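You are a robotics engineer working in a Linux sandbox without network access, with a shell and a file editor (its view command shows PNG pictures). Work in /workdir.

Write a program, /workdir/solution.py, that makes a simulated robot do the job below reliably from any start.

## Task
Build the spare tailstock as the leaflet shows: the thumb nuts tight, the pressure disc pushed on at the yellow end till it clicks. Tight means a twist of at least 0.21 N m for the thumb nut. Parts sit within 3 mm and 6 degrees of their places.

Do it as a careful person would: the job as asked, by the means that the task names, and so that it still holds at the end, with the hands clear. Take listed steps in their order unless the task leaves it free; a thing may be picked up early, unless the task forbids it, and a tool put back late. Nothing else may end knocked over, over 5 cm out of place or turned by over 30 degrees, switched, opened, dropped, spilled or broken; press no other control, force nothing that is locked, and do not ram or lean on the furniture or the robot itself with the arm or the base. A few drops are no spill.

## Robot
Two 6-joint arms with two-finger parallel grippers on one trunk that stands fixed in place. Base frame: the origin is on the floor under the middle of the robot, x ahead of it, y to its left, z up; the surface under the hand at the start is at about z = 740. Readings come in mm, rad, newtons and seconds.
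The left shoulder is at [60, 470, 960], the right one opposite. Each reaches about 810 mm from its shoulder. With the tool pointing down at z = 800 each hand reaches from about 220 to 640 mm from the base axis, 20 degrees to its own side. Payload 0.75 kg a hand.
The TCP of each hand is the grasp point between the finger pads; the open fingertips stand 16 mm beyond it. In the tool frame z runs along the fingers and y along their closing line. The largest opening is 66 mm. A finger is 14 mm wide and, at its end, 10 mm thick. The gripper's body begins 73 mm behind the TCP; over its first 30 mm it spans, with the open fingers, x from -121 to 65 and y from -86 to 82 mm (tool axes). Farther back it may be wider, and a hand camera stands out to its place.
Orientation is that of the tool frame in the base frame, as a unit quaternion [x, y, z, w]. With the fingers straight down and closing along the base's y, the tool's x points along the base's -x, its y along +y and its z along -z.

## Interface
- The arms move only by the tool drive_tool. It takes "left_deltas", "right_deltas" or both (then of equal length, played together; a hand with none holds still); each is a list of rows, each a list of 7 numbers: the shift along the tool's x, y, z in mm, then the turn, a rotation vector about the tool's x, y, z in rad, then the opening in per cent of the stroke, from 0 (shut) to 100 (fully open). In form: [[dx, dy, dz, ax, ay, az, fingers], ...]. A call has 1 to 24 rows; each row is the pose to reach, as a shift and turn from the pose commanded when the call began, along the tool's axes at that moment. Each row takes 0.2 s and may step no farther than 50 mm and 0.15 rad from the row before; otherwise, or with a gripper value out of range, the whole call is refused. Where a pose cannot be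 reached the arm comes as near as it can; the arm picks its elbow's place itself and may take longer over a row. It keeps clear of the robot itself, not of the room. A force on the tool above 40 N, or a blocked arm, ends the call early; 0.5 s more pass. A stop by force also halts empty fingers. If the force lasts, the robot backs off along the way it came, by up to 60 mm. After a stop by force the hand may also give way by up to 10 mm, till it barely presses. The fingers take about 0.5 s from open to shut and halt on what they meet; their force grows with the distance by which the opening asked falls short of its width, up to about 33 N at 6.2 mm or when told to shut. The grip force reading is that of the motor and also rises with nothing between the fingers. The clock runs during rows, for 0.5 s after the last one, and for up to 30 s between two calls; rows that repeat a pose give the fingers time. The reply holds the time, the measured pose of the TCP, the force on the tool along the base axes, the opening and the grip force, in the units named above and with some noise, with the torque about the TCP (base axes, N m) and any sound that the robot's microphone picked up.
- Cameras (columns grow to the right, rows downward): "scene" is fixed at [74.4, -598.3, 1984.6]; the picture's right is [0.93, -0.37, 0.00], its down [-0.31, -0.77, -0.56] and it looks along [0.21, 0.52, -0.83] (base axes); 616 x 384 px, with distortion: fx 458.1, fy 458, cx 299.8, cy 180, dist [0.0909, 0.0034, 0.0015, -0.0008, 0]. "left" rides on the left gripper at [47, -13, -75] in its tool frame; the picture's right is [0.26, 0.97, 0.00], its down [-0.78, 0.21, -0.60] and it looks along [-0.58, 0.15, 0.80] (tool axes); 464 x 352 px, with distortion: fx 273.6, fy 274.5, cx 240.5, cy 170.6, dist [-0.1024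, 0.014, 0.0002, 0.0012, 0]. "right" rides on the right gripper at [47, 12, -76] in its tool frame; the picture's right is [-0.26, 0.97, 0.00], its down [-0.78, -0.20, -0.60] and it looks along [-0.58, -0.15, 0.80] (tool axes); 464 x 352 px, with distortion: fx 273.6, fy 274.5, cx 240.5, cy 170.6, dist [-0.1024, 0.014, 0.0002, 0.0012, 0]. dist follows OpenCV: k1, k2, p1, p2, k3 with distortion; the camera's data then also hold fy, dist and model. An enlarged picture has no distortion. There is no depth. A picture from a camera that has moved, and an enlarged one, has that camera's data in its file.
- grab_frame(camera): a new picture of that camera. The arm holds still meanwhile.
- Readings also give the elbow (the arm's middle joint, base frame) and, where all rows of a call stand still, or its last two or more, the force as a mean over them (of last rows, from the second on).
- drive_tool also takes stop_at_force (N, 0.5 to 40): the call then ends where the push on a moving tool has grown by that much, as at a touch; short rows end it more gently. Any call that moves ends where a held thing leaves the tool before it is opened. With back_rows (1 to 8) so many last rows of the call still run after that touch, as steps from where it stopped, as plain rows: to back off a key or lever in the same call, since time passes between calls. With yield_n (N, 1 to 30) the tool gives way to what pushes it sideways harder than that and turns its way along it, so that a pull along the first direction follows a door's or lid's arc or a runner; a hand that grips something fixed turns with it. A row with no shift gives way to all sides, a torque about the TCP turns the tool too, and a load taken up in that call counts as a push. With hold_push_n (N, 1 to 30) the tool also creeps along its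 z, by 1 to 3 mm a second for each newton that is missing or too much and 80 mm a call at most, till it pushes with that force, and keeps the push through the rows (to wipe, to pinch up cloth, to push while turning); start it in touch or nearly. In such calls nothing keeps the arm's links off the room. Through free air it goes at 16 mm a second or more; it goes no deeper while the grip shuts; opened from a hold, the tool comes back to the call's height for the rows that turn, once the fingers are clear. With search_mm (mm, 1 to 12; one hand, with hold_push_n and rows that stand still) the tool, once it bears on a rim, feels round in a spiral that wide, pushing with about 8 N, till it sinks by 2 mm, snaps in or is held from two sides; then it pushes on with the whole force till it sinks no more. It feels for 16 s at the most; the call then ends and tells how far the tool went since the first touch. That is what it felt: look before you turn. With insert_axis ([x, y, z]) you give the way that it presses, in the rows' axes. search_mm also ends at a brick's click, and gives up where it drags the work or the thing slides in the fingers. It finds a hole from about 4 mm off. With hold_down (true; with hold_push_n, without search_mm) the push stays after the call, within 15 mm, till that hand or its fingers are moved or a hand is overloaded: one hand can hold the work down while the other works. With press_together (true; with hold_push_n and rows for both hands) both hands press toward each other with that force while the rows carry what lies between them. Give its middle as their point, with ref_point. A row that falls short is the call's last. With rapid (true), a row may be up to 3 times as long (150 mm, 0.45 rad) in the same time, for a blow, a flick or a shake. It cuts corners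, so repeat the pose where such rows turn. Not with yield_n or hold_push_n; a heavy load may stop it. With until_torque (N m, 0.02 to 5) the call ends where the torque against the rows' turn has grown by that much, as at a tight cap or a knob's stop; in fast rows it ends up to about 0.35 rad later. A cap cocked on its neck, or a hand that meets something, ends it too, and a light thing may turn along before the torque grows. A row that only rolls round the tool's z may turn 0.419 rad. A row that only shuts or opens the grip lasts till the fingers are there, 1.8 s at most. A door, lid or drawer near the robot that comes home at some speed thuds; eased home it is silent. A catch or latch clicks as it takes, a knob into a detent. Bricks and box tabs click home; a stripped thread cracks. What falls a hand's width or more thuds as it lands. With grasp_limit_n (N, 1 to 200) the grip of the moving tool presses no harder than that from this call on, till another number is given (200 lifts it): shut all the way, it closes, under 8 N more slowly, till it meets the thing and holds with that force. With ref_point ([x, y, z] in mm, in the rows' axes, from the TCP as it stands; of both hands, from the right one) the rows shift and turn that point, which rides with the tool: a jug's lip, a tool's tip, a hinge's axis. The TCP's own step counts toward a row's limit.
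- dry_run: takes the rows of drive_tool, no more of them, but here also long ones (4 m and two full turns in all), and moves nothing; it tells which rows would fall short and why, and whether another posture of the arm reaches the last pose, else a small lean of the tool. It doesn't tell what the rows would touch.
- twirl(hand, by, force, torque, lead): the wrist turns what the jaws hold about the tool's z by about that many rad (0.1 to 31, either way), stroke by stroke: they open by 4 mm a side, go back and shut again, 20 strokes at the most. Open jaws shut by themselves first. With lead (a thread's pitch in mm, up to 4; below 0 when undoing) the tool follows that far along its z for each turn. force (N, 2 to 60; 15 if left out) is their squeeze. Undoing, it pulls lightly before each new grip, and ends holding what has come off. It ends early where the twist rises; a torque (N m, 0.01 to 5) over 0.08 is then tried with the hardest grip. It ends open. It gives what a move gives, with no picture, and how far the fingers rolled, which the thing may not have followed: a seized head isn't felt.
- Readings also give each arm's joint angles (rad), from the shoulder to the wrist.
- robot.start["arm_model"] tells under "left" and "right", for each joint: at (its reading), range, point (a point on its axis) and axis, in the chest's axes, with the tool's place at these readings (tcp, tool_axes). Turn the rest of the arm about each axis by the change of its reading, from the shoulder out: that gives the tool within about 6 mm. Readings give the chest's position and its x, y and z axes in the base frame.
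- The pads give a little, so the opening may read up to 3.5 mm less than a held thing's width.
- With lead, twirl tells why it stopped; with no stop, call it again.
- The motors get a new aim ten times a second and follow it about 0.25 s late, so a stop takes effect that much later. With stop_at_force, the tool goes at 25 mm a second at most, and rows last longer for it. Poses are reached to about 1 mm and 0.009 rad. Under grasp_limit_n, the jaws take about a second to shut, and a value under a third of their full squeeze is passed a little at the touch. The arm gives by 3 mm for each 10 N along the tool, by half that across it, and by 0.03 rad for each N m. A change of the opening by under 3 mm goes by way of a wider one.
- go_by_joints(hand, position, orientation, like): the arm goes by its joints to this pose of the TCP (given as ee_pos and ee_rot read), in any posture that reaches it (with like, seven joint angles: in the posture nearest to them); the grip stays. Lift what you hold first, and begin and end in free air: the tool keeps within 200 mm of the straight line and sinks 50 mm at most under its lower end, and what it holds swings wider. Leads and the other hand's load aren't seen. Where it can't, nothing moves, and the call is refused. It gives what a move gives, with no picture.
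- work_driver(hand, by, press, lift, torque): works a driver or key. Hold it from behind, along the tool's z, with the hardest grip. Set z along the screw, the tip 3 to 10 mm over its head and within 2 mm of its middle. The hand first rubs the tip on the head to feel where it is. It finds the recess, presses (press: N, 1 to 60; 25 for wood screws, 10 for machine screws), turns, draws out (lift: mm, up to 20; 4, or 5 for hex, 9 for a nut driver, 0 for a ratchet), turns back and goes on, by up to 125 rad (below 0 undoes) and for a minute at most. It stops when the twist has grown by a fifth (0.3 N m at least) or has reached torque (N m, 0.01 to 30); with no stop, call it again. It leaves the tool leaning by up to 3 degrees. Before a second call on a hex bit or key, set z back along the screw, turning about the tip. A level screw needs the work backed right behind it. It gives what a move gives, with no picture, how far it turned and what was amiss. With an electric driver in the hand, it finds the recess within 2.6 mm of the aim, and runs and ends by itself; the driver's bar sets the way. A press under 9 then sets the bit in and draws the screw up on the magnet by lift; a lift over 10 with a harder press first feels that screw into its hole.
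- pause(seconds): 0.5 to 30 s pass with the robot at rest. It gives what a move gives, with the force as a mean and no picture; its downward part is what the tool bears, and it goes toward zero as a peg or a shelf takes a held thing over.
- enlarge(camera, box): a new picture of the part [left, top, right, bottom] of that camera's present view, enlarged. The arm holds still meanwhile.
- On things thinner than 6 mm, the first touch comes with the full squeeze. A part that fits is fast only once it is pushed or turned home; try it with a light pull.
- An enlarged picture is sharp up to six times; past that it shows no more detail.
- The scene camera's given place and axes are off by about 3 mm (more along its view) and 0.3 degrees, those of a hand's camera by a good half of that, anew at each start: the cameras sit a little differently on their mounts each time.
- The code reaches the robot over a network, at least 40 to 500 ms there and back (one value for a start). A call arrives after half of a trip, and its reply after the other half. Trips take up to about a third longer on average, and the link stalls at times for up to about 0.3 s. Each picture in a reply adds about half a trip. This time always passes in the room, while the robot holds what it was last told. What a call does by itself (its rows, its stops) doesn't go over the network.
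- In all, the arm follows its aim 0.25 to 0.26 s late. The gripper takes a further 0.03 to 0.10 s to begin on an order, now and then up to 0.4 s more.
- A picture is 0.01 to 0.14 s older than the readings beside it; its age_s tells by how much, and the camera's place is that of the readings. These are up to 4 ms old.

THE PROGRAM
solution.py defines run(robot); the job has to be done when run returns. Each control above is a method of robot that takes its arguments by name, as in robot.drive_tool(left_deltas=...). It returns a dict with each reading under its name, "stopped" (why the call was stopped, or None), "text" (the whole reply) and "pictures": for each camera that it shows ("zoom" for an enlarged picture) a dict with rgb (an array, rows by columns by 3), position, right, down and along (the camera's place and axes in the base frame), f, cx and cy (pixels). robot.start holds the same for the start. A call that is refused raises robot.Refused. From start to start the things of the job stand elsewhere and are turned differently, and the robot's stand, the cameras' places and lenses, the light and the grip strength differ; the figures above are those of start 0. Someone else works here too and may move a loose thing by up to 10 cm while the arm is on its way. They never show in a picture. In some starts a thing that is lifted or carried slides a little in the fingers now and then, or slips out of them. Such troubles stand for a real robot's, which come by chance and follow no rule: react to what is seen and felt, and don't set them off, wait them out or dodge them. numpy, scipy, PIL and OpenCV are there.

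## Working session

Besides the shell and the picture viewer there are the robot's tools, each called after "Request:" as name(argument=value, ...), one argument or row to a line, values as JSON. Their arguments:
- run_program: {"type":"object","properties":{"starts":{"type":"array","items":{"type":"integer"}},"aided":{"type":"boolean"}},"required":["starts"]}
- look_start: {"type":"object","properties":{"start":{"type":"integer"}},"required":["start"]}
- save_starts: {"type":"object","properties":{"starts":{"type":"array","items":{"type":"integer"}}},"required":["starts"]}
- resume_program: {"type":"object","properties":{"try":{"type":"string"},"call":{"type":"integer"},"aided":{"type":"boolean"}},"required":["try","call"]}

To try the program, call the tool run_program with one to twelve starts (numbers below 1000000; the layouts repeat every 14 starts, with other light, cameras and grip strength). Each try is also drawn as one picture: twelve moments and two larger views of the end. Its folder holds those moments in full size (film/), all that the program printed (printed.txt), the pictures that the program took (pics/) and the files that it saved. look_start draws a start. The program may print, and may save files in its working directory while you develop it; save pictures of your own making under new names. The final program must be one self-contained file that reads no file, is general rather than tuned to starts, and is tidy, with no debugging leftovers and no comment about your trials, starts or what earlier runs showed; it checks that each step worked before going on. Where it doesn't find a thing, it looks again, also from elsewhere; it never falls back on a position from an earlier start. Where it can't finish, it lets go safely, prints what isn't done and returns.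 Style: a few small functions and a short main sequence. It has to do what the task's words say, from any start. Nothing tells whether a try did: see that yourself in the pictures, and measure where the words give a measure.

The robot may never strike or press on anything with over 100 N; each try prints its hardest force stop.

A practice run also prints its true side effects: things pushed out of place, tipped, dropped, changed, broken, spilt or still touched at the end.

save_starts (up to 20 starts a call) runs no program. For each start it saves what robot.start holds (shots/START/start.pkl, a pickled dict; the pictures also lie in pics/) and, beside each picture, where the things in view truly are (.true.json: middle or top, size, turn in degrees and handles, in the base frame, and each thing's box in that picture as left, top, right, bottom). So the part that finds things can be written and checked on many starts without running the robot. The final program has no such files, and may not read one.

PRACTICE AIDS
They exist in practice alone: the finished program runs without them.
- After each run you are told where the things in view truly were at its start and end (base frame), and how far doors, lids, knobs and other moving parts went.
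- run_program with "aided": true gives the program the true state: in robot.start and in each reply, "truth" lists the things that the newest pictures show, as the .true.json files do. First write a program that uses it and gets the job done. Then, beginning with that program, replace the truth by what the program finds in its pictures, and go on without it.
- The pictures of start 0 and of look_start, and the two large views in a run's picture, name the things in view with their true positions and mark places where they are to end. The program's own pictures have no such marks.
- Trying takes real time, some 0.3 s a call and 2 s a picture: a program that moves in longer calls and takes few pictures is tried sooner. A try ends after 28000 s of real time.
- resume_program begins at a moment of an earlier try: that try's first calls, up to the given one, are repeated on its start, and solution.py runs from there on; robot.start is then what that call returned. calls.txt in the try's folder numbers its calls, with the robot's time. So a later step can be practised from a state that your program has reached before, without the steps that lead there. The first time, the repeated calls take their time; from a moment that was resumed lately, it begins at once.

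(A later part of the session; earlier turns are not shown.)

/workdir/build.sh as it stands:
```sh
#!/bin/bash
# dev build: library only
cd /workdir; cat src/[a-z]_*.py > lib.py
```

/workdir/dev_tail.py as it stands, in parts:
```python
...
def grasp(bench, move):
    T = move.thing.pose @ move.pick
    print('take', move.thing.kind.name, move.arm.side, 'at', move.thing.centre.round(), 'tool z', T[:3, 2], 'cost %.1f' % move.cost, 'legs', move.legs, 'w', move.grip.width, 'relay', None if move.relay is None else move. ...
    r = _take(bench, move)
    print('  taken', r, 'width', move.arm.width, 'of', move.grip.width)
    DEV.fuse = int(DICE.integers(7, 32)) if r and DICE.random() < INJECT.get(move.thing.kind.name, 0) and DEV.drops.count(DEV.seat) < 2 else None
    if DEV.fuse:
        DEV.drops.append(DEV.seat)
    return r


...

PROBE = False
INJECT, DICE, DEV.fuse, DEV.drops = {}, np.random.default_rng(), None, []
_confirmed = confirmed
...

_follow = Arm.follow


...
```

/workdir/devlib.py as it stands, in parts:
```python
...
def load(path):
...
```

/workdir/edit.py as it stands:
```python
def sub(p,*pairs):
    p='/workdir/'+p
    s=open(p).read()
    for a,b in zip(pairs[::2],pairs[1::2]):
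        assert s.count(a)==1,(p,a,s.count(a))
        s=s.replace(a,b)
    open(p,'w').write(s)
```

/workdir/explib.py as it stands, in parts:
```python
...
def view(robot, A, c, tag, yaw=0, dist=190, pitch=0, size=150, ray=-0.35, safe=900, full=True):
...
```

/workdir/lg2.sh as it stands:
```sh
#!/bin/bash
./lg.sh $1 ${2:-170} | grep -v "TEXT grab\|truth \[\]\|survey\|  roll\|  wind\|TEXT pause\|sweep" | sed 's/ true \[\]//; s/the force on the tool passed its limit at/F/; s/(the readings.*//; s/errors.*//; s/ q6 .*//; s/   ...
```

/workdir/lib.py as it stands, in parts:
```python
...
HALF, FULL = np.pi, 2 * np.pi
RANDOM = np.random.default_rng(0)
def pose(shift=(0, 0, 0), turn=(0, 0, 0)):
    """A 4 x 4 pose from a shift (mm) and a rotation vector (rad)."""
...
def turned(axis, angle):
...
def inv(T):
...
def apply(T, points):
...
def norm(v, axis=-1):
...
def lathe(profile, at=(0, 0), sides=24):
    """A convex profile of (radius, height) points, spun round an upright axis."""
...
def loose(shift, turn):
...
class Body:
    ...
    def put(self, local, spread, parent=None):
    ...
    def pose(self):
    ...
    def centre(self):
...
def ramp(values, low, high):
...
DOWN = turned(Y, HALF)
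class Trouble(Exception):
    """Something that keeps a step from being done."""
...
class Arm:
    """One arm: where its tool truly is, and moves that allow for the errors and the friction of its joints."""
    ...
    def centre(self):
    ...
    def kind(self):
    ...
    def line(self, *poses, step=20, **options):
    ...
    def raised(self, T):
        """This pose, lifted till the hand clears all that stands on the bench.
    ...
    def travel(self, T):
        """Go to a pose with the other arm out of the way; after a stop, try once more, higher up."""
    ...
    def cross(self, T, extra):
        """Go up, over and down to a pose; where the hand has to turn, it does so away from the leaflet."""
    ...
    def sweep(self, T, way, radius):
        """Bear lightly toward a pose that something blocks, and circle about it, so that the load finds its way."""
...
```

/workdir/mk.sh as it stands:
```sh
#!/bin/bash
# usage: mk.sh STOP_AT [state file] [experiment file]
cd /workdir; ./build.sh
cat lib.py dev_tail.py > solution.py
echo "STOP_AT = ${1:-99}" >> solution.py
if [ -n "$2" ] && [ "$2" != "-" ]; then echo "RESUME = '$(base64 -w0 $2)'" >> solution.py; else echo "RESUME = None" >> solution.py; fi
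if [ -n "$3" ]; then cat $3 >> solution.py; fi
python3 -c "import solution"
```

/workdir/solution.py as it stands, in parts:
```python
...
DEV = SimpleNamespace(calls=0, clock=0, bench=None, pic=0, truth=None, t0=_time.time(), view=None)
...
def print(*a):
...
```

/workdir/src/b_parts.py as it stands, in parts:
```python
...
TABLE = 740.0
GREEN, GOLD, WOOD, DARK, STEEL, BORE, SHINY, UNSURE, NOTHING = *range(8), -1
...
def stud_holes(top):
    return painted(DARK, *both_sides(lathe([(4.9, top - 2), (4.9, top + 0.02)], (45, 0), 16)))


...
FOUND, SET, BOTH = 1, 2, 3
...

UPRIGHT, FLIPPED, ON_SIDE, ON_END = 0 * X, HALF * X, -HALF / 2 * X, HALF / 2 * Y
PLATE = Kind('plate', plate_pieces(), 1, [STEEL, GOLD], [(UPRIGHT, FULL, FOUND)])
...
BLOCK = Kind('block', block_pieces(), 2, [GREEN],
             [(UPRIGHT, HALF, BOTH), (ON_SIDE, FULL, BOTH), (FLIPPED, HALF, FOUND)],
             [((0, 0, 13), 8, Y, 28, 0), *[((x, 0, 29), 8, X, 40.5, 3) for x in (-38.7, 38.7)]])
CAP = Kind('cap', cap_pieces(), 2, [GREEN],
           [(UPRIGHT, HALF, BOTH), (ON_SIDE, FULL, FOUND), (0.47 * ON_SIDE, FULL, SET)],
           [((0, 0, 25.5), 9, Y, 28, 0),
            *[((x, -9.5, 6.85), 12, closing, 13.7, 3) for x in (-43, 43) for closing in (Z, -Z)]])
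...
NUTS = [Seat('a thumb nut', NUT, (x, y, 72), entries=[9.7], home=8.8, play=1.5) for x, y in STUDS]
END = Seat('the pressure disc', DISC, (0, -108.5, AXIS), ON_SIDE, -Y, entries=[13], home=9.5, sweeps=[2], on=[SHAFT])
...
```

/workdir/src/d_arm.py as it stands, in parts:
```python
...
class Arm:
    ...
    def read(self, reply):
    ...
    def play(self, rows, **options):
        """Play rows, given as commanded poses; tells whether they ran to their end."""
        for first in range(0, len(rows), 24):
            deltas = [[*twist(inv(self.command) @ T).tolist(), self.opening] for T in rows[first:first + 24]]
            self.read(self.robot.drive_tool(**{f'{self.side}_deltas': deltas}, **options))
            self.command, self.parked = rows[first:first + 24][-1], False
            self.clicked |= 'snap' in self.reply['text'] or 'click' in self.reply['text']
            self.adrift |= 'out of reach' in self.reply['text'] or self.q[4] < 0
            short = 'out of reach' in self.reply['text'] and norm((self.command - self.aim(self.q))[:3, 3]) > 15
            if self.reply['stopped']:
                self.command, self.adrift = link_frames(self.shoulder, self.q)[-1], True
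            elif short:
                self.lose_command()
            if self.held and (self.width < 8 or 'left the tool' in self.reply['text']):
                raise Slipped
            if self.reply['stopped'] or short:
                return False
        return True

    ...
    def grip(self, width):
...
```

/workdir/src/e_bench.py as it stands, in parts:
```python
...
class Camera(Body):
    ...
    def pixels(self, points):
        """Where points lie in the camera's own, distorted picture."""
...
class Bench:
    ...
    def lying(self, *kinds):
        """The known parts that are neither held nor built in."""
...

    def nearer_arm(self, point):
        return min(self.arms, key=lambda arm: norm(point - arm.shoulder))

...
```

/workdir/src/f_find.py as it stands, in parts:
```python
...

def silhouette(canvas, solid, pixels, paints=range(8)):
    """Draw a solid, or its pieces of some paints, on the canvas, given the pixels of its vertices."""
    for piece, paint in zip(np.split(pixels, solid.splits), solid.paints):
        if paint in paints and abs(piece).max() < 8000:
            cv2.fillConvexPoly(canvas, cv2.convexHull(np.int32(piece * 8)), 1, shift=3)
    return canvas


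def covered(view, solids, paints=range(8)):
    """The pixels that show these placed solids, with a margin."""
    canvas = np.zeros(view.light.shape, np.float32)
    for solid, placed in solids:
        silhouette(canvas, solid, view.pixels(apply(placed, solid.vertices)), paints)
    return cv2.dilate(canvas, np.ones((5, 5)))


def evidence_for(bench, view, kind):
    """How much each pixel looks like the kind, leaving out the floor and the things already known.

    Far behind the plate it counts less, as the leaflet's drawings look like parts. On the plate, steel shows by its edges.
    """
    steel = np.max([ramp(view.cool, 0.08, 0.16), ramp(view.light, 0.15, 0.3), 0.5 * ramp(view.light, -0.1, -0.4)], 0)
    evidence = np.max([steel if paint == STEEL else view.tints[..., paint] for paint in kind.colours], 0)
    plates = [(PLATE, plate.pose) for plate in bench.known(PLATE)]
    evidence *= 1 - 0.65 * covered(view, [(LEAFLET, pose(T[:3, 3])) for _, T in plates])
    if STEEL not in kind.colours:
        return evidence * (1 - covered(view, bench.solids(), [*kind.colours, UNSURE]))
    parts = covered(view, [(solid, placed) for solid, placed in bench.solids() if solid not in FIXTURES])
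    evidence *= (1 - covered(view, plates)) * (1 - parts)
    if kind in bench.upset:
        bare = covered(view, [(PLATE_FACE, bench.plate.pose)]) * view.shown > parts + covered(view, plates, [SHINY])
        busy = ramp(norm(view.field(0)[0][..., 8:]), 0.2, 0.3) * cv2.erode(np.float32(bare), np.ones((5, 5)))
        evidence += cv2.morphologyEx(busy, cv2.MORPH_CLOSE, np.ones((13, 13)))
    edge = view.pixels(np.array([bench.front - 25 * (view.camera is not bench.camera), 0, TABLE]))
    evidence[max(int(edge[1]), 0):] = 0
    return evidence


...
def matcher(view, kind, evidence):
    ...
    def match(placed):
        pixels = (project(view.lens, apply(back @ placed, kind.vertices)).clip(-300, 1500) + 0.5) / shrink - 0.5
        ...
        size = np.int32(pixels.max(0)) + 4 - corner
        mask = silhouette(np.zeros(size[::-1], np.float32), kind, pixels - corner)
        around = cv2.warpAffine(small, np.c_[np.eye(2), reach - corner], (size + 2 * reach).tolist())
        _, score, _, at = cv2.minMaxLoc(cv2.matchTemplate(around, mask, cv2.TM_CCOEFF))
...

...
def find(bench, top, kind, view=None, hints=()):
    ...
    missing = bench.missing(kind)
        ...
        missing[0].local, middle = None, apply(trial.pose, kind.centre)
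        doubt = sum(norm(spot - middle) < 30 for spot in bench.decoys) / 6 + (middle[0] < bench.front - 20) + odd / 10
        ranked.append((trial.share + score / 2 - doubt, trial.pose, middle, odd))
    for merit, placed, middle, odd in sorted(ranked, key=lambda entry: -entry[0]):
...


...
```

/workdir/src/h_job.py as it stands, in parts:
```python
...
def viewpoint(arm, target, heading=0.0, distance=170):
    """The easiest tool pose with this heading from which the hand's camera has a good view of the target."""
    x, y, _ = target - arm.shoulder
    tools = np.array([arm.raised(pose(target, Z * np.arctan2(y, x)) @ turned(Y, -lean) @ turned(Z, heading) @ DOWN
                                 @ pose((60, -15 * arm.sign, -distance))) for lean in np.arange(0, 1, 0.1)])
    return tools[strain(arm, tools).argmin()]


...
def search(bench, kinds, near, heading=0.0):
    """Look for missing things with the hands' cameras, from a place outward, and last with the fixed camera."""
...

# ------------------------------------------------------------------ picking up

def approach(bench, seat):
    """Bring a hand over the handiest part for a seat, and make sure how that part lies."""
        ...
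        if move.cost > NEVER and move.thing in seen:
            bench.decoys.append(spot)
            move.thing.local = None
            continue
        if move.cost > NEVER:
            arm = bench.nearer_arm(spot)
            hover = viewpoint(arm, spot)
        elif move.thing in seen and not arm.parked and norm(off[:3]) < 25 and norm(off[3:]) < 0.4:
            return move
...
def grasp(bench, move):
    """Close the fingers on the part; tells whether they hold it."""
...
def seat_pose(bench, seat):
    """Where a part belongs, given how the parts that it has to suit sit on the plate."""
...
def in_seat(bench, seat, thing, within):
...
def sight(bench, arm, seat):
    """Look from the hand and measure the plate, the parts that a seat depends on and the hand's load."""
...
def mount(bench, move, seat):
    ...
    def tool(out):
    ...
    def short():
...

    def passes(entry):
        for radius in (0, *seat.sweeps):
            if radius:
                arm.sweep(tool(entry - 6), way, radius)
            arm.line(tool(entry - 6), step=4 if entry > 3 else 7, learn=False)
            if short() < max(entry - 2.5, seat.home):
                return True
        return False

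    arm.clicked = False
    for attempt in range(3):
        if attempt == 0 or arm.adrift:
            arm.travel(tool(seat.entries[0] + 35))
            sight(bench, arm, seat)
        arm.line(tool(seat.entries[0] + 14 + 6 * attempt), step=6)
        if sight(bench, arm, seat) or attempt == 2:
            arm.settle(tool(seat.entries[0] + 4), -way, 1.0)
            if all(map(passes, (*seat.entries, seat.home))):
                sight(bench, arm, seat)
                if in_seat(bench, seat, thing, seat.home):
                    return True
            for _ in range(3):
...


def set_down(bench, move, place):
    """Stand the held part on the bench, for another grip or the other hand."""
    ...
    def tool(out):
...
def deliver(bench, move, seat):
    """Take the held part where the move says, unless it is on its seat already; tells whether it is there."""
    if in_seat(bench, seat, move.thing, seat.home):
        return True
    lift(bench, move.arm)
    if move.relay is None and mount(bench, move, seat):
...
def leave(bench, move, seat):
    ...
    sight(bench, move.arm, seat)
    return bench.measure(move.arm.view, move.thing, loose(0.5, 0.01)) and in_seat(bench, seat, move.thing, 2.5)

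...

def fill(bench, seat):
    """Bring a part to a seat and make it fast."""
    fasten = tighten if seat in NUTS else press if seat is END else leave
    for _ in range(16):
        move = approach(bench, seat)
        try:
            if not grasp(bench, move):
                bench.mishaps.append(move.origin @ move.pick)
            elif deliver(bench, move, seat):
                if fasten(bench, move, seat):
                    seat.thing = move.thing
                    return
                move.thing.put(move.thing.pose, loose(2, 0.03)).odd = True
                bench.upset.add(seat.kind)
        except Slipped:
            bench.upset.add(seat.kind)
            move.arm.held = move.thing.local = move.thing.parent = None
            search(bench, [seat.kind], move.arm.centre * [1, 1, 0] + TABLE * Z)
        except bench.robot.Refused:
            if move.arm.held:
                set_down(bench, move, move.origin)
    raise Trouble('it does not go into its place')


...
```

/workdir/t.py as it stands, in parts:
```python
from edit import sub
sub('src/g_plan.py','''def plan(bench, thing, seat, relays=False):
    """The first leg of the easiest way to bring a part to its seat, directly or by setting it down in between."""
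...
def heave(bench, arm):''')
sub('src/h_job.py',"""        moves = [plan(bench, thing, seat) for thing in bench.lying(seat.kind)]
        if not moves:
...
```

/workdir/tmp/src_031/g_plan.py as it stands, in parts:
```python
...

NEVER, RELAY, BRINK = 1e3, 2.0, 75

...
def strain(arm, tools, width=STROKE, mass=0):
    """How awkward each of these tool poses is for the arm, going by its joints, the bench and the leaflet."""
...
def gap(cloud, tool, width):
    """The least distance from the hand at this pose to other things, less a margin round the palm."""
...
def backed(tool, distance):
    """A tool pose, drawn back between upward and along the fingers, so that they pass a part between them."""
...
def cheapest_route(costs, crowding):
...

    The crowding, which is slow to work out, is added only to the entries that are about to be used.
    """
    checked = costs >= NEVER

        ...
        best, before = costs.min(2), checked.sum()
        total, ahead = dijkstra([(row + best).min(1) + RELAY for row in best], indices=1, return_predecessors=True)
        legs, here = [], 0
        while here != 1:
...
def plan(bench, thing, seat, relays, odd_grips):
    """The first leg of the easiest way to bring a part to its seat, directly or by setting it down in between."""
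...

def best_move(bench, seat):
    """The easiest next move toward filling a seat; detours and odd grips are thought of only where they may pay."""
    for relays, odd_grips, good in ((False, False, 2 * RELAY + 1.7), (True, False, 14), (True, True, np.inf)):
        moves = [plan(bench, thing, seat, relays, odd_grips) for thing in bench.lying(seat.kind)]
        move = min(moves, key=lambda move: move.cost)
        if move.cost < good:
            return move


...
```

View /workdir/tmp/a.png

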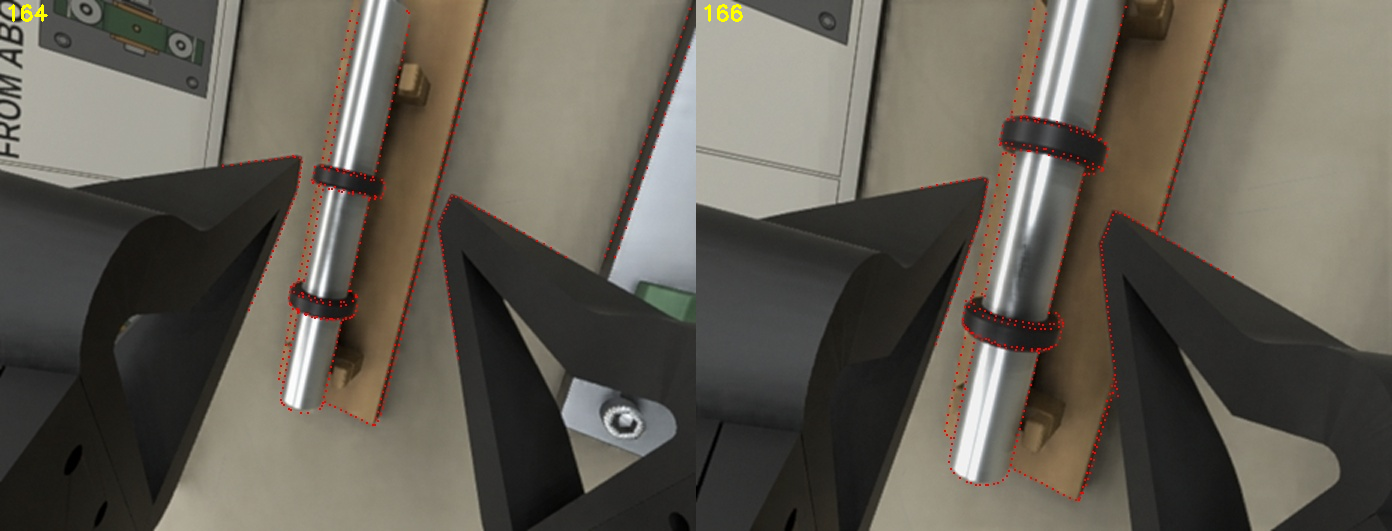

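```bash
cd /workdir; rm -rf tmp/src_032; cp -r src tmp/src_032; cat > tmp/ed.py <<'E'
from edit import sub
sub('src/b_parts.py',
"lathe([(4.9, top - 2), (4.9, top + 0.02)], (45, 0), 16)", "lathe([(4.9, -0.02), (4.9, top + 0.02)], (45, 0), 16)",
"(FLIPPED, HALF, FOUND)],\n             [((0, 0, 13)", "(FLIPPED, HALF, FOUND), (TOPPLING, FULL, SET)],\n             [((0, 0, 13)",
"(0.47 * ON_SIDE, FULL, SET)],\n           [((0, 0, 25.5), 9, Y, 28, 0),",
"(0.47 * ON_SIDE, FULL, SET), (TOPPLING, FULL, SET)],\n           [((0, 0, 25.5), 9, Y, 28, 0), *[((x, 0, 12), 10, Y, 28, 6 + abs(x) / 10) for x in (-45, -22, 22, 45)],",
"UPRIGHT, FLIPPED, ON_SIDE, ON_END = 0 * X, HALF * X, -HALF / 2 * X, HALF / 2 * Y",
"UPRIGHT, FLIPPED, ON_SIDE, ON_END, TOPPLING = 0 * X, HALF * X, -HALF / 2 * X, HALF / 2 * Y, -0.735 * HALF * X")
sub('src/f_find.py',
'''def silhouette(canvas, solid, pixels, paints=range(8)):
    """Draw a solid, or its pieces of some paints, on the canvas, given the pixels of its vertices."""
    for piece, paint in zip(np.split(pixels, solid.splits), solid.paints):
        if paint in paints and abs(piece).max() < 8000:
            cv2.fillConvexPoly(canvas, cv2.convexHull(np.int32(piece * 8)), 1, shift=3)
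    return canvas


def covered(view, solids, paints=range(8)):
    """The pixels that show these placed solids, with a margin."""
    canvas = np.zeros(view.light.shape, np.float32)
    for solid, placed in solids:
        silhouette(canvas, solid, view.pixels(apply(placed, solid.vertices)), paints)
    return cv2.dilate(canvas, np.ones((5, 5)))
''','''def draw_piece(canvas, pixels, value=1):
    if abs(pixels).max() < 8000:
        cv2.fillConvexPoly(canvas, cv2.convexHull(np.int32(pixels * 8)), value, shift=3)


def covered(view, solids, paints=range(8)):
    """The pixels that show these placed solids, or some of their paints, with a margin."""
    canvas = np.zeros(view.light.shape, np.float32)
    pieces = [(apply(placed, points), paint) for solid, placed in solids for points, paint in solid.pieces]
    for points, paint in sorted(pieces, key=lambda piece: piece[0][:, 2].max()):
        draw_piece(canvas, view.pixels(points), int(paint in paints))
    return cv2.dilate(canvas, np.ones((5, 5)))
''',
"[*kind.colours, UNSURE]))", "[*kind.colours, DARK, UNSURE]))",
'''        mask = silhouette(np.zeros(size[::-1], np.float32), kind, pixels - corner)
''','''        mask = np.zeros(size[::-1], np.float32)
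        for piece in np.split(pixels - corner, kind.splits):
            draw_piece(mask, piece)
''',
'''        doubt = sum(norm(spot - middle) < 30 for spot in bench.decoys) / 6 + (middle[0] < bench.front - 20) + odd / 10
''','''        doubt = bench.letdowns(middle) / 6 + ramp(bench.front - middle[0], 10, 25) + odd / 10
''')
sub('src/e_bench.py','''    def nearer_arm(''','''    def letdowns(self, point):
        """How often a part has seemed to be at this point, to no avail."""
        return sum(norm(spot - point) < 30 for spot in self.decoys)

    def nearer_arm(''')
sub('src/g_plan.py',
"NEVER, RELAY, BRINK = 1e3, 2.0, 75", "NEVER, BY_LUCK, RELAY, BRINK = 1e3, 35, 2.0, 75",
'''    The crowding, which is slow to work out, is added only to the entries that are about to be used.
''','''    The crowding, which is slow to work out, is added only to the entries that are about to be used.
    At a high price a route may end early, since a part that is set down may topple into a better lie.
''',
'''        total, ahead = dijkstra([(row + best).min(1) + RELAY for row in best], indices=1, return_predecessors=True)
''','''        lengths = np.array([(row + best).min(1) + RELAY for row in best])
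        lengths[1, 2:] = lengths[1, 2:].clip(0, BY_LUCK)
        total, ahead = dijkstra(lengths, indices=1, return_predecessors=True)
''',
'''def best_move(bench, seat):
    """The easiest next move toward filling a seat; detours and odd grips are thought of only where they may pay."""
    for relays, odd_grips, good in ((False, False, 2 * RELAY + 1.7), (True, False, 14), (True, True, np.inf)):
        moves = [plan(bench, thing, seat, relays, odd_grips) for thing in bench.lying(seat.kind)]
        move = min(moves, key=lambda move: move.cost)
        if move.cost < good:
            return move
''','''def over_plate(bench, thing):
    return (abs(apply(inv(bench.plate.pose) @ thing.pose, thing.kind.samples)[:, :2]) < [74, 94]).all(1).any()


def best_move(bench, seat):
    """The easiest next move toward filling a seat, with a part that lies in the way if there is one.

    Detours and odd grips are thought of only where they may pay.
    """
    things = [thing for thing in bench.lying(seat.kind) if over_plate(bench, thing)] or bench.lying(seat.kind)
    for relays, odd_grips, good in ((False, False, 2 * RELAY + 1.7), (True, False, 14), (True, True, np.inf)):
        move = min((plan(bench, thing, seat, relays, odd_grips) for thing in things), key=lambda move: move.cost)
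        if move.cost < good:
            return move


def pointing(arm, target, heading, lean):
    """A tool pose at the target that points down, but leans away from the arm's shoulder."""
    x, y, _ = target - arm.shoulder
    return pose(target, Z * np.arctan2(y, x)) @ turned(Y, -lean) @ turned(Z, heading) @ DOWN


def best_push(bench, thing):
    """The easiest of many pushes with shut fingers that move a part toward free room: (cost, arm, start, end)."""
    own, cloud, pushes = apply(thing.pose, thing.kind.cloud), bench.cloud(but=thing), []
    tree, near = KDTree(cloud), cloud[norm(cloud - thing.centre) < 300]
    for point, arm in product(RANDOM.choice(own, 400), bench.arms):
        bearing, heading, lean = RANDOM.uniform(0, [FULL, FULL, 0.6])
        way = turned(Z, bearing)[:3, 0]
        start, end = (pointing(arm, point + reach * way, heading, lean) @ pose(-9 * Z) for reach in (-18, 32))
        cost = strain(arm, np.array([start, end]), 0).max() + abs(np.cross(point - thing.centre, way)[2]) / 10
        if cost < NEVER and min(gap(own, start, 0), *(gap(near, T, 0) for T in (backed(start, 30), start, end))) > 3:
            room = np.mean([tree.query(own[::9] + reach * way)[0].clip(0, 20) for reach in (12, 25)])
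            brink = max(bench.front + BRINK - thing.centre[0], 0) * -way[0]
            pushes.append((cost - 2 * room + brink, arm, start, end))
    return min(pushes, key=lambda push: push[0], default=None)
''')
sub('src/h_job.py',
'''    x, y, _ = target - arm.shoulder
    tools = np.array([arm.raised(pose(target, Z * np.arctan2(y, x)) @ turned(Y, -lean) @ turned(Z, heading) @ DOWN
                                 @ pose((60, -15 * arm.sign, -distance))) for lean in np.arange(0, 1, 0.1)])
''','''    offset = pose((60, -15 * arm.sign, -distance))
    tools = np.array([arm.raised(pointing(arm, target, heading, lean) @ offset) for lean in np.arange(0, 1, 0.1)])
''',
'''# ------------------------------------------------------------------ picking up

''','''def find_again(bench, things, near):
    """Forget where these parts were and search for them, lying anyhow."""
    for thing in things:
        thing.local = thing.parent = None
        bench.upset.add(thing.kind)
    search(bench, [thing.kind for thing in things[:1]], near * [1, 1, 0] + TABLE * Z)


# ------------------------------------------------------------------ picking up

def nudge(bench, thing):
    """Push a part that no grip suits a little way, so that it comes to lie otherwise."""
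    push = best_push(bench, thing)
    if push:
        _, arm, start, end = push
        arm.opening, bench.decoys = 0, []
        if arm.travel(backed(start, 30)) and arm.line(start, step=8):
            arm.line(end, step=5, learn=False)
        arm.line(backed(arm.pose, 45), step=12)


''',
'''            bench.decoys.append(spot)
            move.thing.local = None
            continue
''','''            bench.decoys.append(spot)
            if bench.letdowns(spot) > 1:
                nudge(bench, move.thing)
            find_again(bench, [move.thing], spot)
            seen = []
            continue
''',
'''    def passes(entry):
        for radius in (0, *seat.sweeps):
            if radius:
                arm.sweep(tool(entry - 6), way, radius)
            arm.line(tool(entry - 6), step=4 if entry > 3 else 7, learn=False)
            if short() < max(entry - 2.5, seat.home):
                return True
        return False

    arm.clicked = False
    for attempt in range(3):
        if attempt == 0 or arm.adrift:
            arm.travel(tool(seat.entries[0] + 35))
            sight(bench, arm, seat)
        arm.line(tool(seat.entries[0] + 14 + 6 * attempt), step=6)
        if sight(bench, arm, seat) or attempt == 2:
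''','''    def passes(entry):
        """Bear on past an entry; where circling brings the part no deeper, the eye may be what is a little off."""
        nonlocal home
        for radius in (0, *seat.sweeps):
            if radius:
                arm.sweep(tool(entry - 6), way, radius)
                home = min(home + 0.4 * (short() < seat.home + 3), seat.home + 1.2)
            arm.line(tool(entry - 6), step=4 if entry > 3 else 7, learn=False)
            if not max(entry - 2.5, home) < short() < entry + 10:
                break
        return short() < max(entry - 2.5, home)

    arm.clicked, home = False, seat.home
    for attempt in range(3):
        if attempt == 0 or arm.adrift:
            arm.travel(tool(seat.entries[0] + 35))
            sight(bench, arm, seat)
        if arm.line(tool(seat.entries[0] + 14 + 6 * attempt), step=6) and (sight(bench, arm, seat) or attempt == 2):
''',
"                if in_seat(bench, seat, thing, seat.home):\n                    return True", "                if in_seat(bench, seat, thing, home):\n                    return True",
"    if in_seat(bench, seat, move.thing, seat.home):\n        return True\n    lift", "    if in_seat(bench, seat, move.thing, seat.home + 1):\n        return True\n    lift",
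"and in_seat(bench, seat, move.thing, 2.5)", "and in_seat(bench, seat, move.thing, 3.3)",
'''def fill(bench, seat):
    """Bring a part to a seat and make it fast."""
    fasten = tighten if seat in NUTS else press if seat is END else leave
    for _ in range(16):
        move = approach(bench, seat)
        try:
            if not grasp(bench, move):
                bench.mishaps.append(move.origin @ move.pick)
            elif deliver(bench, move, seat):
                if fasten(bench, move, seat):
                    seat.thing = move.thing
                    return
                move.thing.put(move.thing.pose, loose(2, 0.03)).odd = True
                bench.upset.add(seat.kind)
        except Slipped:
            bench.upset.add(seat.kind)
            move.arm.held = move.thing.local = move.thing.parent = None
            search(bench, [seat.kind], move.arm.centre * [1, 1, 0] + TABLE * Z)
        except bench.robot.Refused:
            if move.arm.held:
                set_down(bench, move, move.origin)
    raise Trouble('it does not go into its place')
''','''def carry_out(bench, move, seat):
    """Make one move; tells whether the seat is filled."""
    fasten = tighten if seat in NUTS else press if seat is END else leave
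    if not grasp(bench, move):
        bench.mishaps.append(move.origin @ move.pick)
    elif deliver(bench, move, seat):
        if fasten(bench, move, seat):
            return True
        move.thing.put(move.thing.pose, loose(2, 0.03)).odd = True
        bench.upset.add(seat.kind)
    elif move.relay is None and seat.kind in bench.upset:
        find_again(bench, bench.lying(seat.kind), seat_pose(bench, seat)[:3, 3])
    return False


def fill(bench, seat):
    """Bring a part to a seat and make it fast."""
    for _ in range(16):
        move = approach(bench, seat)
        try:
            if carry_out(bench, move, seat):
                seat.thing = move.thing
                return
        except Slipped:
            move.arm.held = None
            find_again(bench, [move.thing], move.arm.centre)
    raise Trouble('it does not go into its place')
''')
E
python3 tmp/ed.py && ./mk.sh && grep -h REFUSED logs/*.txt runs/*/log.txt | sed 's/^\[[^]]*\]//' | cut -c1-150 | sort | uniq -c | sort -rn | head
```

```text
      8  REFUSED go_by_joints it found no way there; nothing moved
      1  REFUSED drive_tool row 1 steps farther than a row can; nothing moved
```

```bash
cd /workdir; grep -l "REFUSED drive" logs/*.txt runs/*/log.txt; for l in $(grep -l "REFUSED drive" logs/*.txt runs/*/log.txt | head -1); do grep -B6 -A3 "REFUSED drive" $l | cut -c1-200; done; grep -c "REFUSED go" logs/*.txt | grep -v ":0"
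```

```text
runs/026_start13/log.txt
[522 1069s] TEXT drive_tool ['left hand out of reach, approached as far as the arm can: row 1 (row 1: joint 6 at its end (1 is at the shoulder); short by 9.0 mm and 0.087 rad)']
[522 1069s]       move l 6 by [ -4.9 -16.7 -31.1] miss [ 5.9 17.5 26.8] dq [ -79  125 -134  466   27 5723] mq [   84  -120   138  -491   -36 -5724] shift [  34.7  -22.2 -201.1] F [0.9, -4.6, 4.1] R 56
[525 1074s]       move l 4 by [-1.5 15.4 42.1] miss [  0.    1.3 -14.5] dq [   7 -128  102   -2   27    6] mq [  0  26  -6   8  -1 153] shift [  34.6  -21.9 -190.5] F [3.7, -10.6, 0.0] R 540
[525 1074s]   taken False width 35.1 of 27.2
[526 1082s]       move l 3 by [-0.1  0.  45.8] miss [ 0.3  0.  -2.9] dq [  0 -67 -33  20 100 -24] mq [  1  11 -17   1  21  29] shift [  33.9  -21.2 -191.1] F [-0.8, 1.5, -1.5] R 546
[528 1084s] TEXT drive_tool ['left hand out of reach, approached as far as the arm can: row 1 (row 1: joint 2 at its end (1 is at the shoulder); short by 26.0 mm and 0.052 rad)']
[528 1084s] REFUSED drive_tool row 1 steps farther than a row can; nothing moved
[529 1084s] real time 1265
logs/031_start221.txt:1
```

```bash
cd /workdir; export OMP_NUM_THREADS=1 OPENBLAS_NUM_THREADS=1; cat > tmp/ed.py <<'E'
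from edit import sub
sub('src/d_arm.py',
'''            self.read(self.robot.drive_tool(**{f'{self.side}_deltas': deltas}, **options))
''','''            try:
                self.read(self.robot.drive_tool(**{f'{self.side}_deltas': deltas}, **options))
            except self.robot.Refused:
                return False
''')
E
python3 tmp/ed.py; ./mk.sh; for s in 12 13; do ./lg2.sh 032_start$s 130 | grep "search\|SLIP\|take" | head -8; done; cat > t42.py <<'E'
import sys
from devlib import *
import solution as S
S.print=lambda *a:None
def state(run,n):
    fs=sorted(glob.glob(f'runs/{run}/s0*.state'),key=lambda f:abs(int(f[-10:-6])-n)); return load(fs[0])
for a in sys.argv[1:]:
    run,n=a.split(':'); b=state('032_start'+run,int(n)); S.DEV.bench=b
    seat=next(s for s in S.SEATS if not s.thing)
    print(run,n,seat.name,[(t.centre.round(),t.pose[2,:3].round(2),S.over_plate(b,t)) for t in b.lying(seat.kind)])
    t0=time.time(); m=S.best_move(b,seat)
    T=m.thing.pose@m.pick
    print('   move %.1fs cost %.1f'%(time.time()-t0,m.cost),m.legs,m.arm.side,m.thing.centre.round(),'grip',apply(m.grip.pose,m.grip.pad).round(),m.grip.width,'z',T[:3,2],None if m.relay is None else (m.relay[:3,3].round(),m.relay[2,:3]))
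    t0=time.time(); p=S.best_push(b,m.thing)
    print('   push %.1fs'%(time.time()-t0),p and (round(p[0],1),p[1].side,p[2][:3,3].round(),(p[3]-p[2])[:3,3].round(),p[2][:3,2]))
E
python3 t42.py 3:590 7:418 5:115 10:93
```

```text
[30 85s] take block left at [435. 346. 761.] tool z [-0. -0. -1.] cost 2.1 legs 1 w 28 relay None
[35 96s] taken True width 27.7 of 28
[39 105s] SLIPPED block from [436. 97. 878.] at [436. 95. 865.] w 41.9 rows 6
[47 114s] search [436. 95. 740.] [('block', (([425., 137., 769.]), 0.0))]
[50 130s] take block left at [431. 563. 761.] tool z [ 0.08 -0.04 -1. ] cost 5.1 legs 1 w 40.5 relay None
[55 148s] taken True width 40.3 of 40.5
[57 154s] SLIPPED block from [450. 597. 807.] at [475. 96. 896.] w 54.6 rows 17
[64 162s] search [475. 96. 740.] [('block', (([471., 145., 805.]), 1.0))]
[71 209s] search [420. 50. 740.] [('nut board', (([ 277., -219., 748.]), 1.0)), ('cap', (([ 375., -451., 759.]), 1.0)), ('nut',
[76 224s] take block left at [330. 237. 761.] tool z [-0.06 0.06 -1. ] cost 2.5 legs 1 w 28 relay None
[81 232s] taken True width 27.8 of 28
[84 240s] SLIPPED block from [329. 237. 788.] at [390. -2. 884.] w 41.8 rows 23
[95 264s] search [390. -2. 740.] [('block', (([392., 28., 769.]), -0.0))]
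[101 290s] take block left at [312. 354. 761.] tool z [ 0. 0. -1.] cost 6.9 legs 1 w 40.5 relay None
[106 306s] taken True width 40.6 of 40.5
[164 413s] take block left at [309. 354. 761.] tool z [ 0. -0. -1.] cost 6.9 legs 1 w 40.5 relay None
3 590 a cap [(array([ 399., -105.,  759.]), array([-0., -0.,  1.]), np.False_)]
   move 9.8s cost 14.0 1 left [ 399. -105.  759.] grip [-45.   0.  12.] 28 z [ 0.05 -0.34 -0.94] None
   push 3.7s (np.float64(-34.3), 'right', array([ 435., -163.,  762.]), array([-41.,  28.,   0.]), array([ 0.02,  0.02, -1.  ]))
7 418 a cap [(array([427., 201., 802.]), array([-0.53, -0.  ,  0.85]), np.True_)]
   move 13.4s cost 15.9 1 left [427. 201. 802.] grip [-45.   0.  12.] 28 z [-0.05  0.   -1.  ] None
   push 6.1s (np.float64(-27.1), 'left', array([501., 193., 826.]), array([-43.,  26.,   0.]), array([ 0.02, -0.01, -1.  ]))
5 115 a block [(array([448., 269., 768.]), array([-0.08, -0.71, -0.7 ]), np.False_)]
   move 3.9s cost 1002.5 1 left [448. 269. 768.] grip [ 0.  0. 13.] 28 z [0.25 0.68 0.69] None
   push 3.5s (np.float64(-32.8), 'left', array([473., 247., 796.]), array([-6., 50.,  0.]), array([ 0.13, -0.07, -0.99]))
10 93 a block [(array([418., 162., 761.]), array([ 0., -0., -1.]), np.False_)]
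   move 2.8s cost 18.0 3 left [418. 162. 761.] grip [ 0.  0. 13.] 28 z [-0. -0. -1.] (array([432., 307., 779.]), array([ 0.  , -0.74, -0.67]))
   push 2.7s (np.float64(-38.8), 'left', array([382., 141., 786.]), array([33., 37.,  0.]), array([ 0.05, -0.05, -1.  ]))
```

```bash
cd /workdir; export OMP_NUM_THREADS=1 OPENBLAS_NUM_THREADS=1; python3 t42.py 12:49 12:66 13:100; cat > tmp/ed.py <<'E'
from edit import sub
sub('dev_tail.py','''_follow = Arm.follow
''','''_nudge, _find_again = nudge, find_again


def nudge(bench, thing):
    print('NUDGE', thing.kind.name, thing.centre.round(), thing.pose[2, :3])
    _nudge(bench, thing)


def find_again(bench, things, near):
    print('again', [t.kind.name for t in things], near.round())
    _find_again(bench, things, near)


_follow = Arm.follow
''', "DEV.drops.count(DEV.seat) < 2", "DEV.drops.count(DEV.seat) < MOST_DROPS", "DICE.integers(7, 32)", "DICE.integers(*ROWS)", "PROBE = False\n", "PROBE, MOST_DROPS, ROWS = False, 2, (7, 32)\n")
E
python3 tmp/ed.py; printf "\n\nINJECT, MOST_DROPS, ROWS = dict(block=.9), 2, (9, 28)\n" > e9.py; ./mk.sh 2 - e9.py
```

```text
12 49 a block [(array([425., 137., 769.]), array([ 0., -1.,  0.]), np.True_), (array([435., 557., 761.]), array([0., 0., 1.]), np.False_)]
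   move 3.2s cost 14.1 2 left [425. 137. 769.] grip [39.  0. 29.] 40.5 z [ 0.06 -0.16 -0.98] (array([430., 289., 754.]), array([ 0., -1.,  0.]))
   push 3.8s (np.float64(-19.9), 'left', array([418., 166., 792.]), array([50., -6.,  0.]), array([ 0.03, -0.02, -1.  ]))
12 66 a block [(array([426., 137., 769.]), array([ 0., -1.,  0.]), np.True_), (array([471., 145., 805.]), array([0., 0., 1.]), np.True_)]
   move 8.0s cost 5.1 1 left [471. 145. 805.] grip [39.  0. 29.] 40.5 z [-0.01  0.08 -1.  ] None
   push 4.9s (np.float64(-31.1), 'left', array([472., 149., 830.]), array([50., -5.,  0.]), array([ 0.03, -0.03, -1.  ]))
13 100 a block [(array([392.,  28., 769.]), array([-0., -1., -0.]), np.True_), (array([312., 355., 761.]), array([-0.,  0.,  1.]), np.False_)]
   move 3.0s cost 14.3 2 left [392.  28. 769.] grip [39.  0. 29.] 40.5 z [-0.02 -0.17 -0.98] (array([350., 301., 754.]), array([ 0., -1.,  0.]))
   push 7.0s (np.float64(-20.6), 'right', array([393.,  47., 791.]), array([-50.,  -4.,   0.]), array([ 0.08,  0.12, -0.99]))
```

Request:
run_program(
  starts=[0,1,3,4,5,6,7,8,10,11,12,13],
  aided=true,
)

```text
start 0: the program ran to its end; ended at 820 s after 336 calls; force stops 0; side effects: none; picture: runs/033_start0/film.png
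truly, at the start (base frame, mm): 
truly, at the end (base frame, mm): 
[332 810s] Stopped: it does not go into its place. Not done: a block, a lower shell, a lower shell, the spindle, an upper shell, an upper shell, a cap, a cap, a thumb nut, a thumb nut, a thumb nut, a thumb nut, the pressure disc
[335 819s] real time 1652

start 1: the program ran to its end; ended at 279 s after 122 calls; force stops 0; side effects: none; picture: runs/033_start1/film.png
truly, at the start (base frame, mm): 
truly, at the end (base frame, mm): 
[118 270s] Stopped: dev stop. Not done: a lower shell, a lower shell, the spindle, an upper shell, an upper shell, a cap, a cap, a thumb nut, a thumb nut, a thumb nut, a thumb nut, the pressure disc
[121 279s] real time 581

start 3: the program ran to its end; ended at 359 s after 140 calls; force stops 0; side effects: none; picture: runs/033_start3/film.png
truly, at the start (base frame, mm): bearing half middle [520.0, 502.0, 750.0], turned -89.0 degrees; bearing half middle [432.0, -196.0, 750.0], turned -113.0 degrees; bearing block middle [341.0, 340.0, 761.0], turned 132.0 degrees; bearing cap middle [540.0, -206.0, 759.0], turned -150.0 degrees; bearing half middle [452.0, 393.0, 750.0], turned -50.0 degrees; bearing half middle [629.0, -196.0, 750.0], turned -85.0 degrees; bearing block middle [415.0, 509.0, 761.0], turned 168.0 degrees; bearing cap middle [550.0, -45.0, 759.0], turned 66.0 degrees; steel spindle middle [601.0, 240.0, 773.0], turned 176.0 degrees; thumb nut middle [428.0, -101.0, 753.0], turned 127.0 degrees; thumb nut middle [324.0, -181.0, 762.0], turned -85.0 degrees; thumb nut middle [320.0, -239.0, 762.0], turned -15.0 degrees; thumb nut middle [362.0, -327.0, 753.0], turned 148.0 degrees; pressure disc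 middle [589.0, 79.0, 777.0], turned 178.0 degrees; nut board middle [333.0, -180.0, 748.0], turned -91.0 degrees; spindle rest middle [597.0, 196.0, 755.0], turned -94.0 degrees
truly, at the end (base frame, mm): bearing half middle [520.0, 502.0, 750.0], turned -89.0 degrees; bearing half middle [432.0, -196.0, 750.0], turned -113.0 degrees; bearing block middle [441.0, 100.0, 777.0], turned 90.0 degrees; bearing cap middle [540.0, -206.0, 759.0], turned -150.0 degrees; bearing half middle [452.0, 393.0, 750.0], turned -50.0 degrees; bearing half middle [629.0, -196.0, 750.0], turned -85.0 degrees; bearing block middle [440.0, 201.0, 777.0], turned 90.0 degrees; bearing cap middle [550.0, -45.0, 759.0], turned 66.0 degrees; steel spindle middle [601.0, 240.0, 773.0], turned 176.0 degrees; thumb nut middle [428.0, -101.0, 753.0], turned 127.0 degrees; thumb nut middle [324.0, -181.0, 762.0], turned -85.0 degrees; thumb nut middle [320.0, -239.0, 762.0], turned -15.0 degrees; thumb nut middle [362.0, -327.0, 753.0], turned 148.0 degrees; pressure disc middle [589.0, 79.0, 777.0], turned 178.0 degrees
[136 349s] Stopped: dev stop. Not done: a lower shell, a lower shell, the spindle, an upper shell, an upper shell, a cap, a cap, a thumb nut, a thumb nut, a thumb nut, a thumb nut, the pressure disc
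[139 358s] real time 697

start 4: the program ran to its end; ended at 723 s after 214 calls; force stops 6, the hardest at 40 N; side effects: none; picture: runs/033_start4/film.png
truly, at the start (base frame, mm): 
truly, at the end (base frame, mm): 
[211 711s] Stopped: found no part for it that can be picked up. Not done: a block, a block, a lower shell, a lower shell, the spindle, an upper shell, an upper shell, a cap, a cap, a thumb nut, a thumb nut, a thumb nut, a thumb nut, the pressure disc
[213 723s] real time 1644

start 5: the program ran to its end; ended at 1597 s after 535 calls; force stops 0; side effects: none; picture: runs/033_start5/film.png
truly, at the start (base frame, mm): bearing half middle [453.0, 308.0, 750.0], turned 15.0 degrees; bearing half middle [385.0, -152.0, 750.0], turned -101.0 degrees; bearing block middle [318.0, 424.0, 761.0], turned -158.0 degrees; bearing cap middle [391.0, -44.0, 759.0], turned -94.0 degrees; bearing half middle [251.0, 309.0, 750.0], turned 31.0 degrees; bearing half middle [448.0, -236.0, 750.0], turned -108.0 degrees; bearing block middle [496.0, 509.0, 761.0], turned -6.0 degrees; bearing cap middle [495.0, -100.0, 759.0], turned -173.0 degrees; steel spindle middle [541.0, 203.0, 773.0], turned -174.0 degrees; thumb nut middle [285.0, -105.0, 762.0], turned -90.0 degrees; thumb nut middle [347.0, -205.0, 753.0], turned -179.0 degrees; thumb nut middle [351.0, -302.0, 753.0], turned -126.0 degrees; pressure disc middle [559.0, 43.0, 777.0], turned -171.0 degrees; nut board middle [285.0, -130.0, 748.0], turned -90.0 degrees; spindle rest middle [545.0, 159.0, 755.0], turned -84.0 degrees; leaflet middle [724.0, 101.0, 873.0], turned -93.0 degrees
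truly, at the end (base frame, mm): bearing half middle [453.0, 308.0, 750.0], turned 15.0 degrees; bearing half middle [385.0, -152.0, 750.0], turned -101.0 degrees; bearing block middle [390.0, 99.0, 777.0], turned 90.0 degrees; bearing cap middle [391.0, -44.0, 759.0], turned -94.0 degrees; bearing half middle [239.0, 313.0, 750.0], turned 30.0 degrees; bearing half middle [448.0, -236.0, 750.0], turned -108.0 degrees; bearing block middle [232.0, 243.0, 754.0], turned -30.0 degrees; bearing cap middle [495.0, -100.0, 759.0], turned -173.0 degrees; steel spindle middle [540.0, 203.0, 773.0], turned 6.0 degrees; thumb nut middle [256.0, 40.0, 753.0], turned -90.0 degrees; thumb nut middle [285.0, -105.0, 762.0], turned -90.0 degrees; thumb nut middle [347.0, -205.0, 753.0], turned -179.0 degrees; thumb nut middle [351.0, -302.0, 753.0], turned -126.0 degrees; pressure disc middle [559.0, 43.0, 777.0], turned -171.0 degrees
[533 1586s] Stopped: found no part for it that can be picked up. Not done: a block, a lower shell, a lower shell, the spindle, an upper shell, an upper shell, a cap, a cap, a thumb nut, a thumb nut, a thumb nut, a thumb nut, the pressure disc
[534 1586s] real time 2476

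start 6: the program ran to its end; ended at 334 s after 117 calls; force stops 0; side effects: none; picture: runs/033_start6/film.png
truly, at the start (base frame, mm): 
truly, at the end (base frame, mm): 
[113 323s] Stopped: dev stop. Not done: a lower shell, a lower shell, the spindle, an upper shell, an upper shell, a cap, a cap, a thumb nut, a thumb nut, a thumb nut, a thumb nut, the pressure disc
[116 334s] real time 747

start 7: the program ran to its end; ended at 816 s after 317 calls; force stops 0; side effects: none; picture: runs/033_start7/film.png
truly, at the start (base frame, mm): bearing half middle [559.0, 400.0, 750.0], turned 127.0 degrees; bearing half middle [427.0, -152.0, 750.0], turned -82.0 degrees; bearing block middle [322.0, 499.0, 761.0], turned -158.0 degrees; bearing cap middle [631.0, -231.0, 759.0], turned 17.0 degrees; bearing half middle [459.0, 497.0, 750.0], turned 0.0 degrees; bearing half middle [497.0, -119.0, 750.0], turned -109.0 degrees; bearing block middle [306.0, 275.0, 761.0], turned -36.0 degrees; bearing cap middle [514.0, 30.0, 759.0], turned -79.0 degrees; steel spindle middle [623.0, 235.0, 773.0], turned 179.0 degrees; thumb nut middle [411.0, 4.0, 753.0], turned -173.0 degrees; thumb nut middle [289.0, -59.0, 753.0], turned -113.0 degrees; thumb nut middle [490.0, -55.0, 753.0], turned 101.0 degrees; thumb nut middle [421.0, -218.0, 753.0], turned -135.0 degrees; pressure disc middle [621.0, 73.0, 777.0], turned -178.0 degrees; nut board middle [335.0, -80.0, 748.0], turned -90.0 degrees; spindle rest middle [621.0, 191.0, 755.0], turned -91.0 degrees
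truly, at the end (base frame, mm): bearing half middle [559.0, 400.0, 750.0], turned 127.0 degrees; bearing half middle [427.0, -152.0, 750.0], turned -82.0 degrees; bearing block middle [439.0, 150.0, 777.0], turned -90.0 degrees; bearing cap middle [631.0, -231.0, 759.0], turned 17.0 degrees; bearing half middle [459.0, 498.0, 750.0], turned -3.0 degrees; bearing half middle [497.0, -119.0, 750.0], turned -109.0 degrees; bearing block middle [347.0, 55.0, 754.0], turned 90.0 degrees; bearing cap middle [514.0, 30.0, 759.0], turned -79.0 degrees; steel spindle middle [623.0, 235.0, 773.0], turned 179.0 degrees; thumb nut middle [411.0, 4.0, 753.0], turned -173.0 degrees; thumb nut middle [289.0, -59.0, 753.0], turned -113.0 degrees; thumb nut middle [490.0, -55.0, 753.0], turned 101.0 degrees; thumb nut middle [421.0, -218.0, 753.0], turned -135.0 degrees; pressure disc middle [621.0, 73.0, 777.0], turned -178.0 degrees
[313 807s] Stopped: it does not go into its place. Not done: a block, a lower shell, a lower shell, the spindle, an upper shell, an upper shell, a cap, a cap, a thumb nut, a thumb nut, a thumb nut, a thumb nut, the pressure disc
[316 815s] real time 1618

start 8: the program ran to its end; ended at 1081 s after 395 calls; force stops 0; side effects: none; picture: runs/033_start8/film.png
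truly, at the start (base frame, mm): 
truly, at the end (base frame, mm): 
[393 1069s] Stopped: found no part for it that can be picked up. Not done: a block, a lower shell, a lower shell, the spindle, an upper shell, an upper shell, a cap, a cap, a thumb nut, a thumb nut, a thumb nut, a thumb nut, the pressure disc
[394 1069s] real time 1924

start 10: the program ran to its end; ended at 565 s after 165 calls; force stops 0; side effects: none; picture: runs/033_start10/film.png
truly, at the start (base frame, mm): bearing half middle [566.0, 260.0, 750.0], turned -171.0 degrees; bearing half middle [443.0, -283.0, 750.0], turned -89.0 degrees; bearing block middle [342.0, 213.0, 761.0], turned 85.0 degrees; bearing cap middle [378.0, -131.0, 759.0], turned -83.0 degrees; bearing half middle [313.0, 147.0, 750.0], turned 112.0 degrees; bearing half middle [538.0, -355.0, 750.0], turned -86.0 degrees; bearing block middle [300.0, 388.0, 761.0], turned -89.0 degrees; bearing cap middle [554.0, -261.0, 759.0], turned 180.0 degrees; steel spindle middle [534.0, 31.0, 773.0], turned -178.0 degrees; thumb nut middle [275.0, -136.0, 753.0], turned -69.0 degrees; thumb nut middle [232.0, -244.0, 753.0], turned 79.0 degrees; thumb nut middle [342.0, -317.0, 753.0], turned -72.0 degrees; thumb nut middle [501.0, -425.0, 753.0], turned 54.0 degrees; pressure disc middle [538.0, -130.0, 777.0], turned -176.0 degrees; nut board middle [285.0, -280.0, 748.0], turned -90.0 degrees; spindle rest middle [534.0, -13.0, 755.0], turned -88.0 degrees
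truly, at the end (base frame, mm): bearing half middle [566.0, 260.0, 750.0], turned -171.0 degrees; bearing half middle [443.0, -283.0, 750.0], turned -89.0 degrees; bearing block middle [391.0, 49.0, 777.0], turned -90.0 degrees; bearing cap middle [378.0, -131.0, 759.0], turned -83.0 degrees; bearing half middle [313.0, 147.0, 750.0], turned 111.0 degrees; bearing half middle [538.0, -355.0, 750.0], turned -86.0 degrees; bearing block middle [391.0, -51.0, 777.0], turned 90.0 degrees; bearing cap middle [554.0, -261.0, 759.0], turned 180.0 degrees; steel spindle middle [534.0, 31.0, 773.0], turned -178.0 degrees; thumb nut middle [275.0, -136.0, 753.0], turned -69.0 degrees; thumb nut middle [232.0, -244.0, 753.0], turned 79.0 degrees; thumb nut middle [342.0, -317.0, 753.0], turned -72.0 degrees; thumb nut middle [501.0, -425.0, 753.0], turned 54.0 degrees; pressure disc middle [538.0, -130.0, 777.0], turned -176.0 degrees; nut board middle [285.0, -280.0, 748.0], turned -90.0 degrees
[161 557s] Stopped: dev stop. Not done: a lower shell, a lower shell, the spindle, an upper shell, an upper shell, a cap, a cap, a thumb nut, a thumb nut, a thumb nut, a thumb nut, the pressure disc
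[164 565s] real time 1446

start 11: the program ran to its end; ended at 1266 s after 452 calls; force stops 0; side effects: none; picture: runs/033_start11/film.png
truly, at the start (base frame, mm): 
truly, at the end (base frame, mm): 
[450 1249s] Stopped: found no part for it that can be picked up. Not done: a block, a lower shell, a lower shell, the spindle, an upper shell, an upper shell, a cap, a cap, a thumb nut, a thumb nut, a thumb nut, a thumb nut, the pressure disc
[451 1249s] real time 1969

start 12: the program ran to its end; ended at 342 s after 138 calls; force stops 0; side effects: none; picture: runs/033_start12/film.png
truly, at the start (base frame, mm): 
truly, at the end (base frame, mm): 
[135 335s] Stopped: dev stop. Not done: a lower shell, a lower shell, the spindle, an upper shell, an upper shell, a cap, a cap, a thumb nut, a thumb nut, a thumb nut, a thumb nut, the pressure disc
[137 341s] real time 789

start 13: the program ran to its end; ended at 1688 s after 532 calls; force stops 0; side effects: none; picture: runs/033_start13/film.png
truly, at the start (base frame, mm): 
truly, at the end (base frame, mm): 
[530 1678s] Stopped: found no part for it that can be picked up. Not done: a block, a lower shell, a lower shell, the spindle, an upper shell, an upper shell, a cap, a cap, a thumb nut, a thumb nut, a thumb nut, a thumb nut, the pressure disc
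[531 1678s] real time 2460
```

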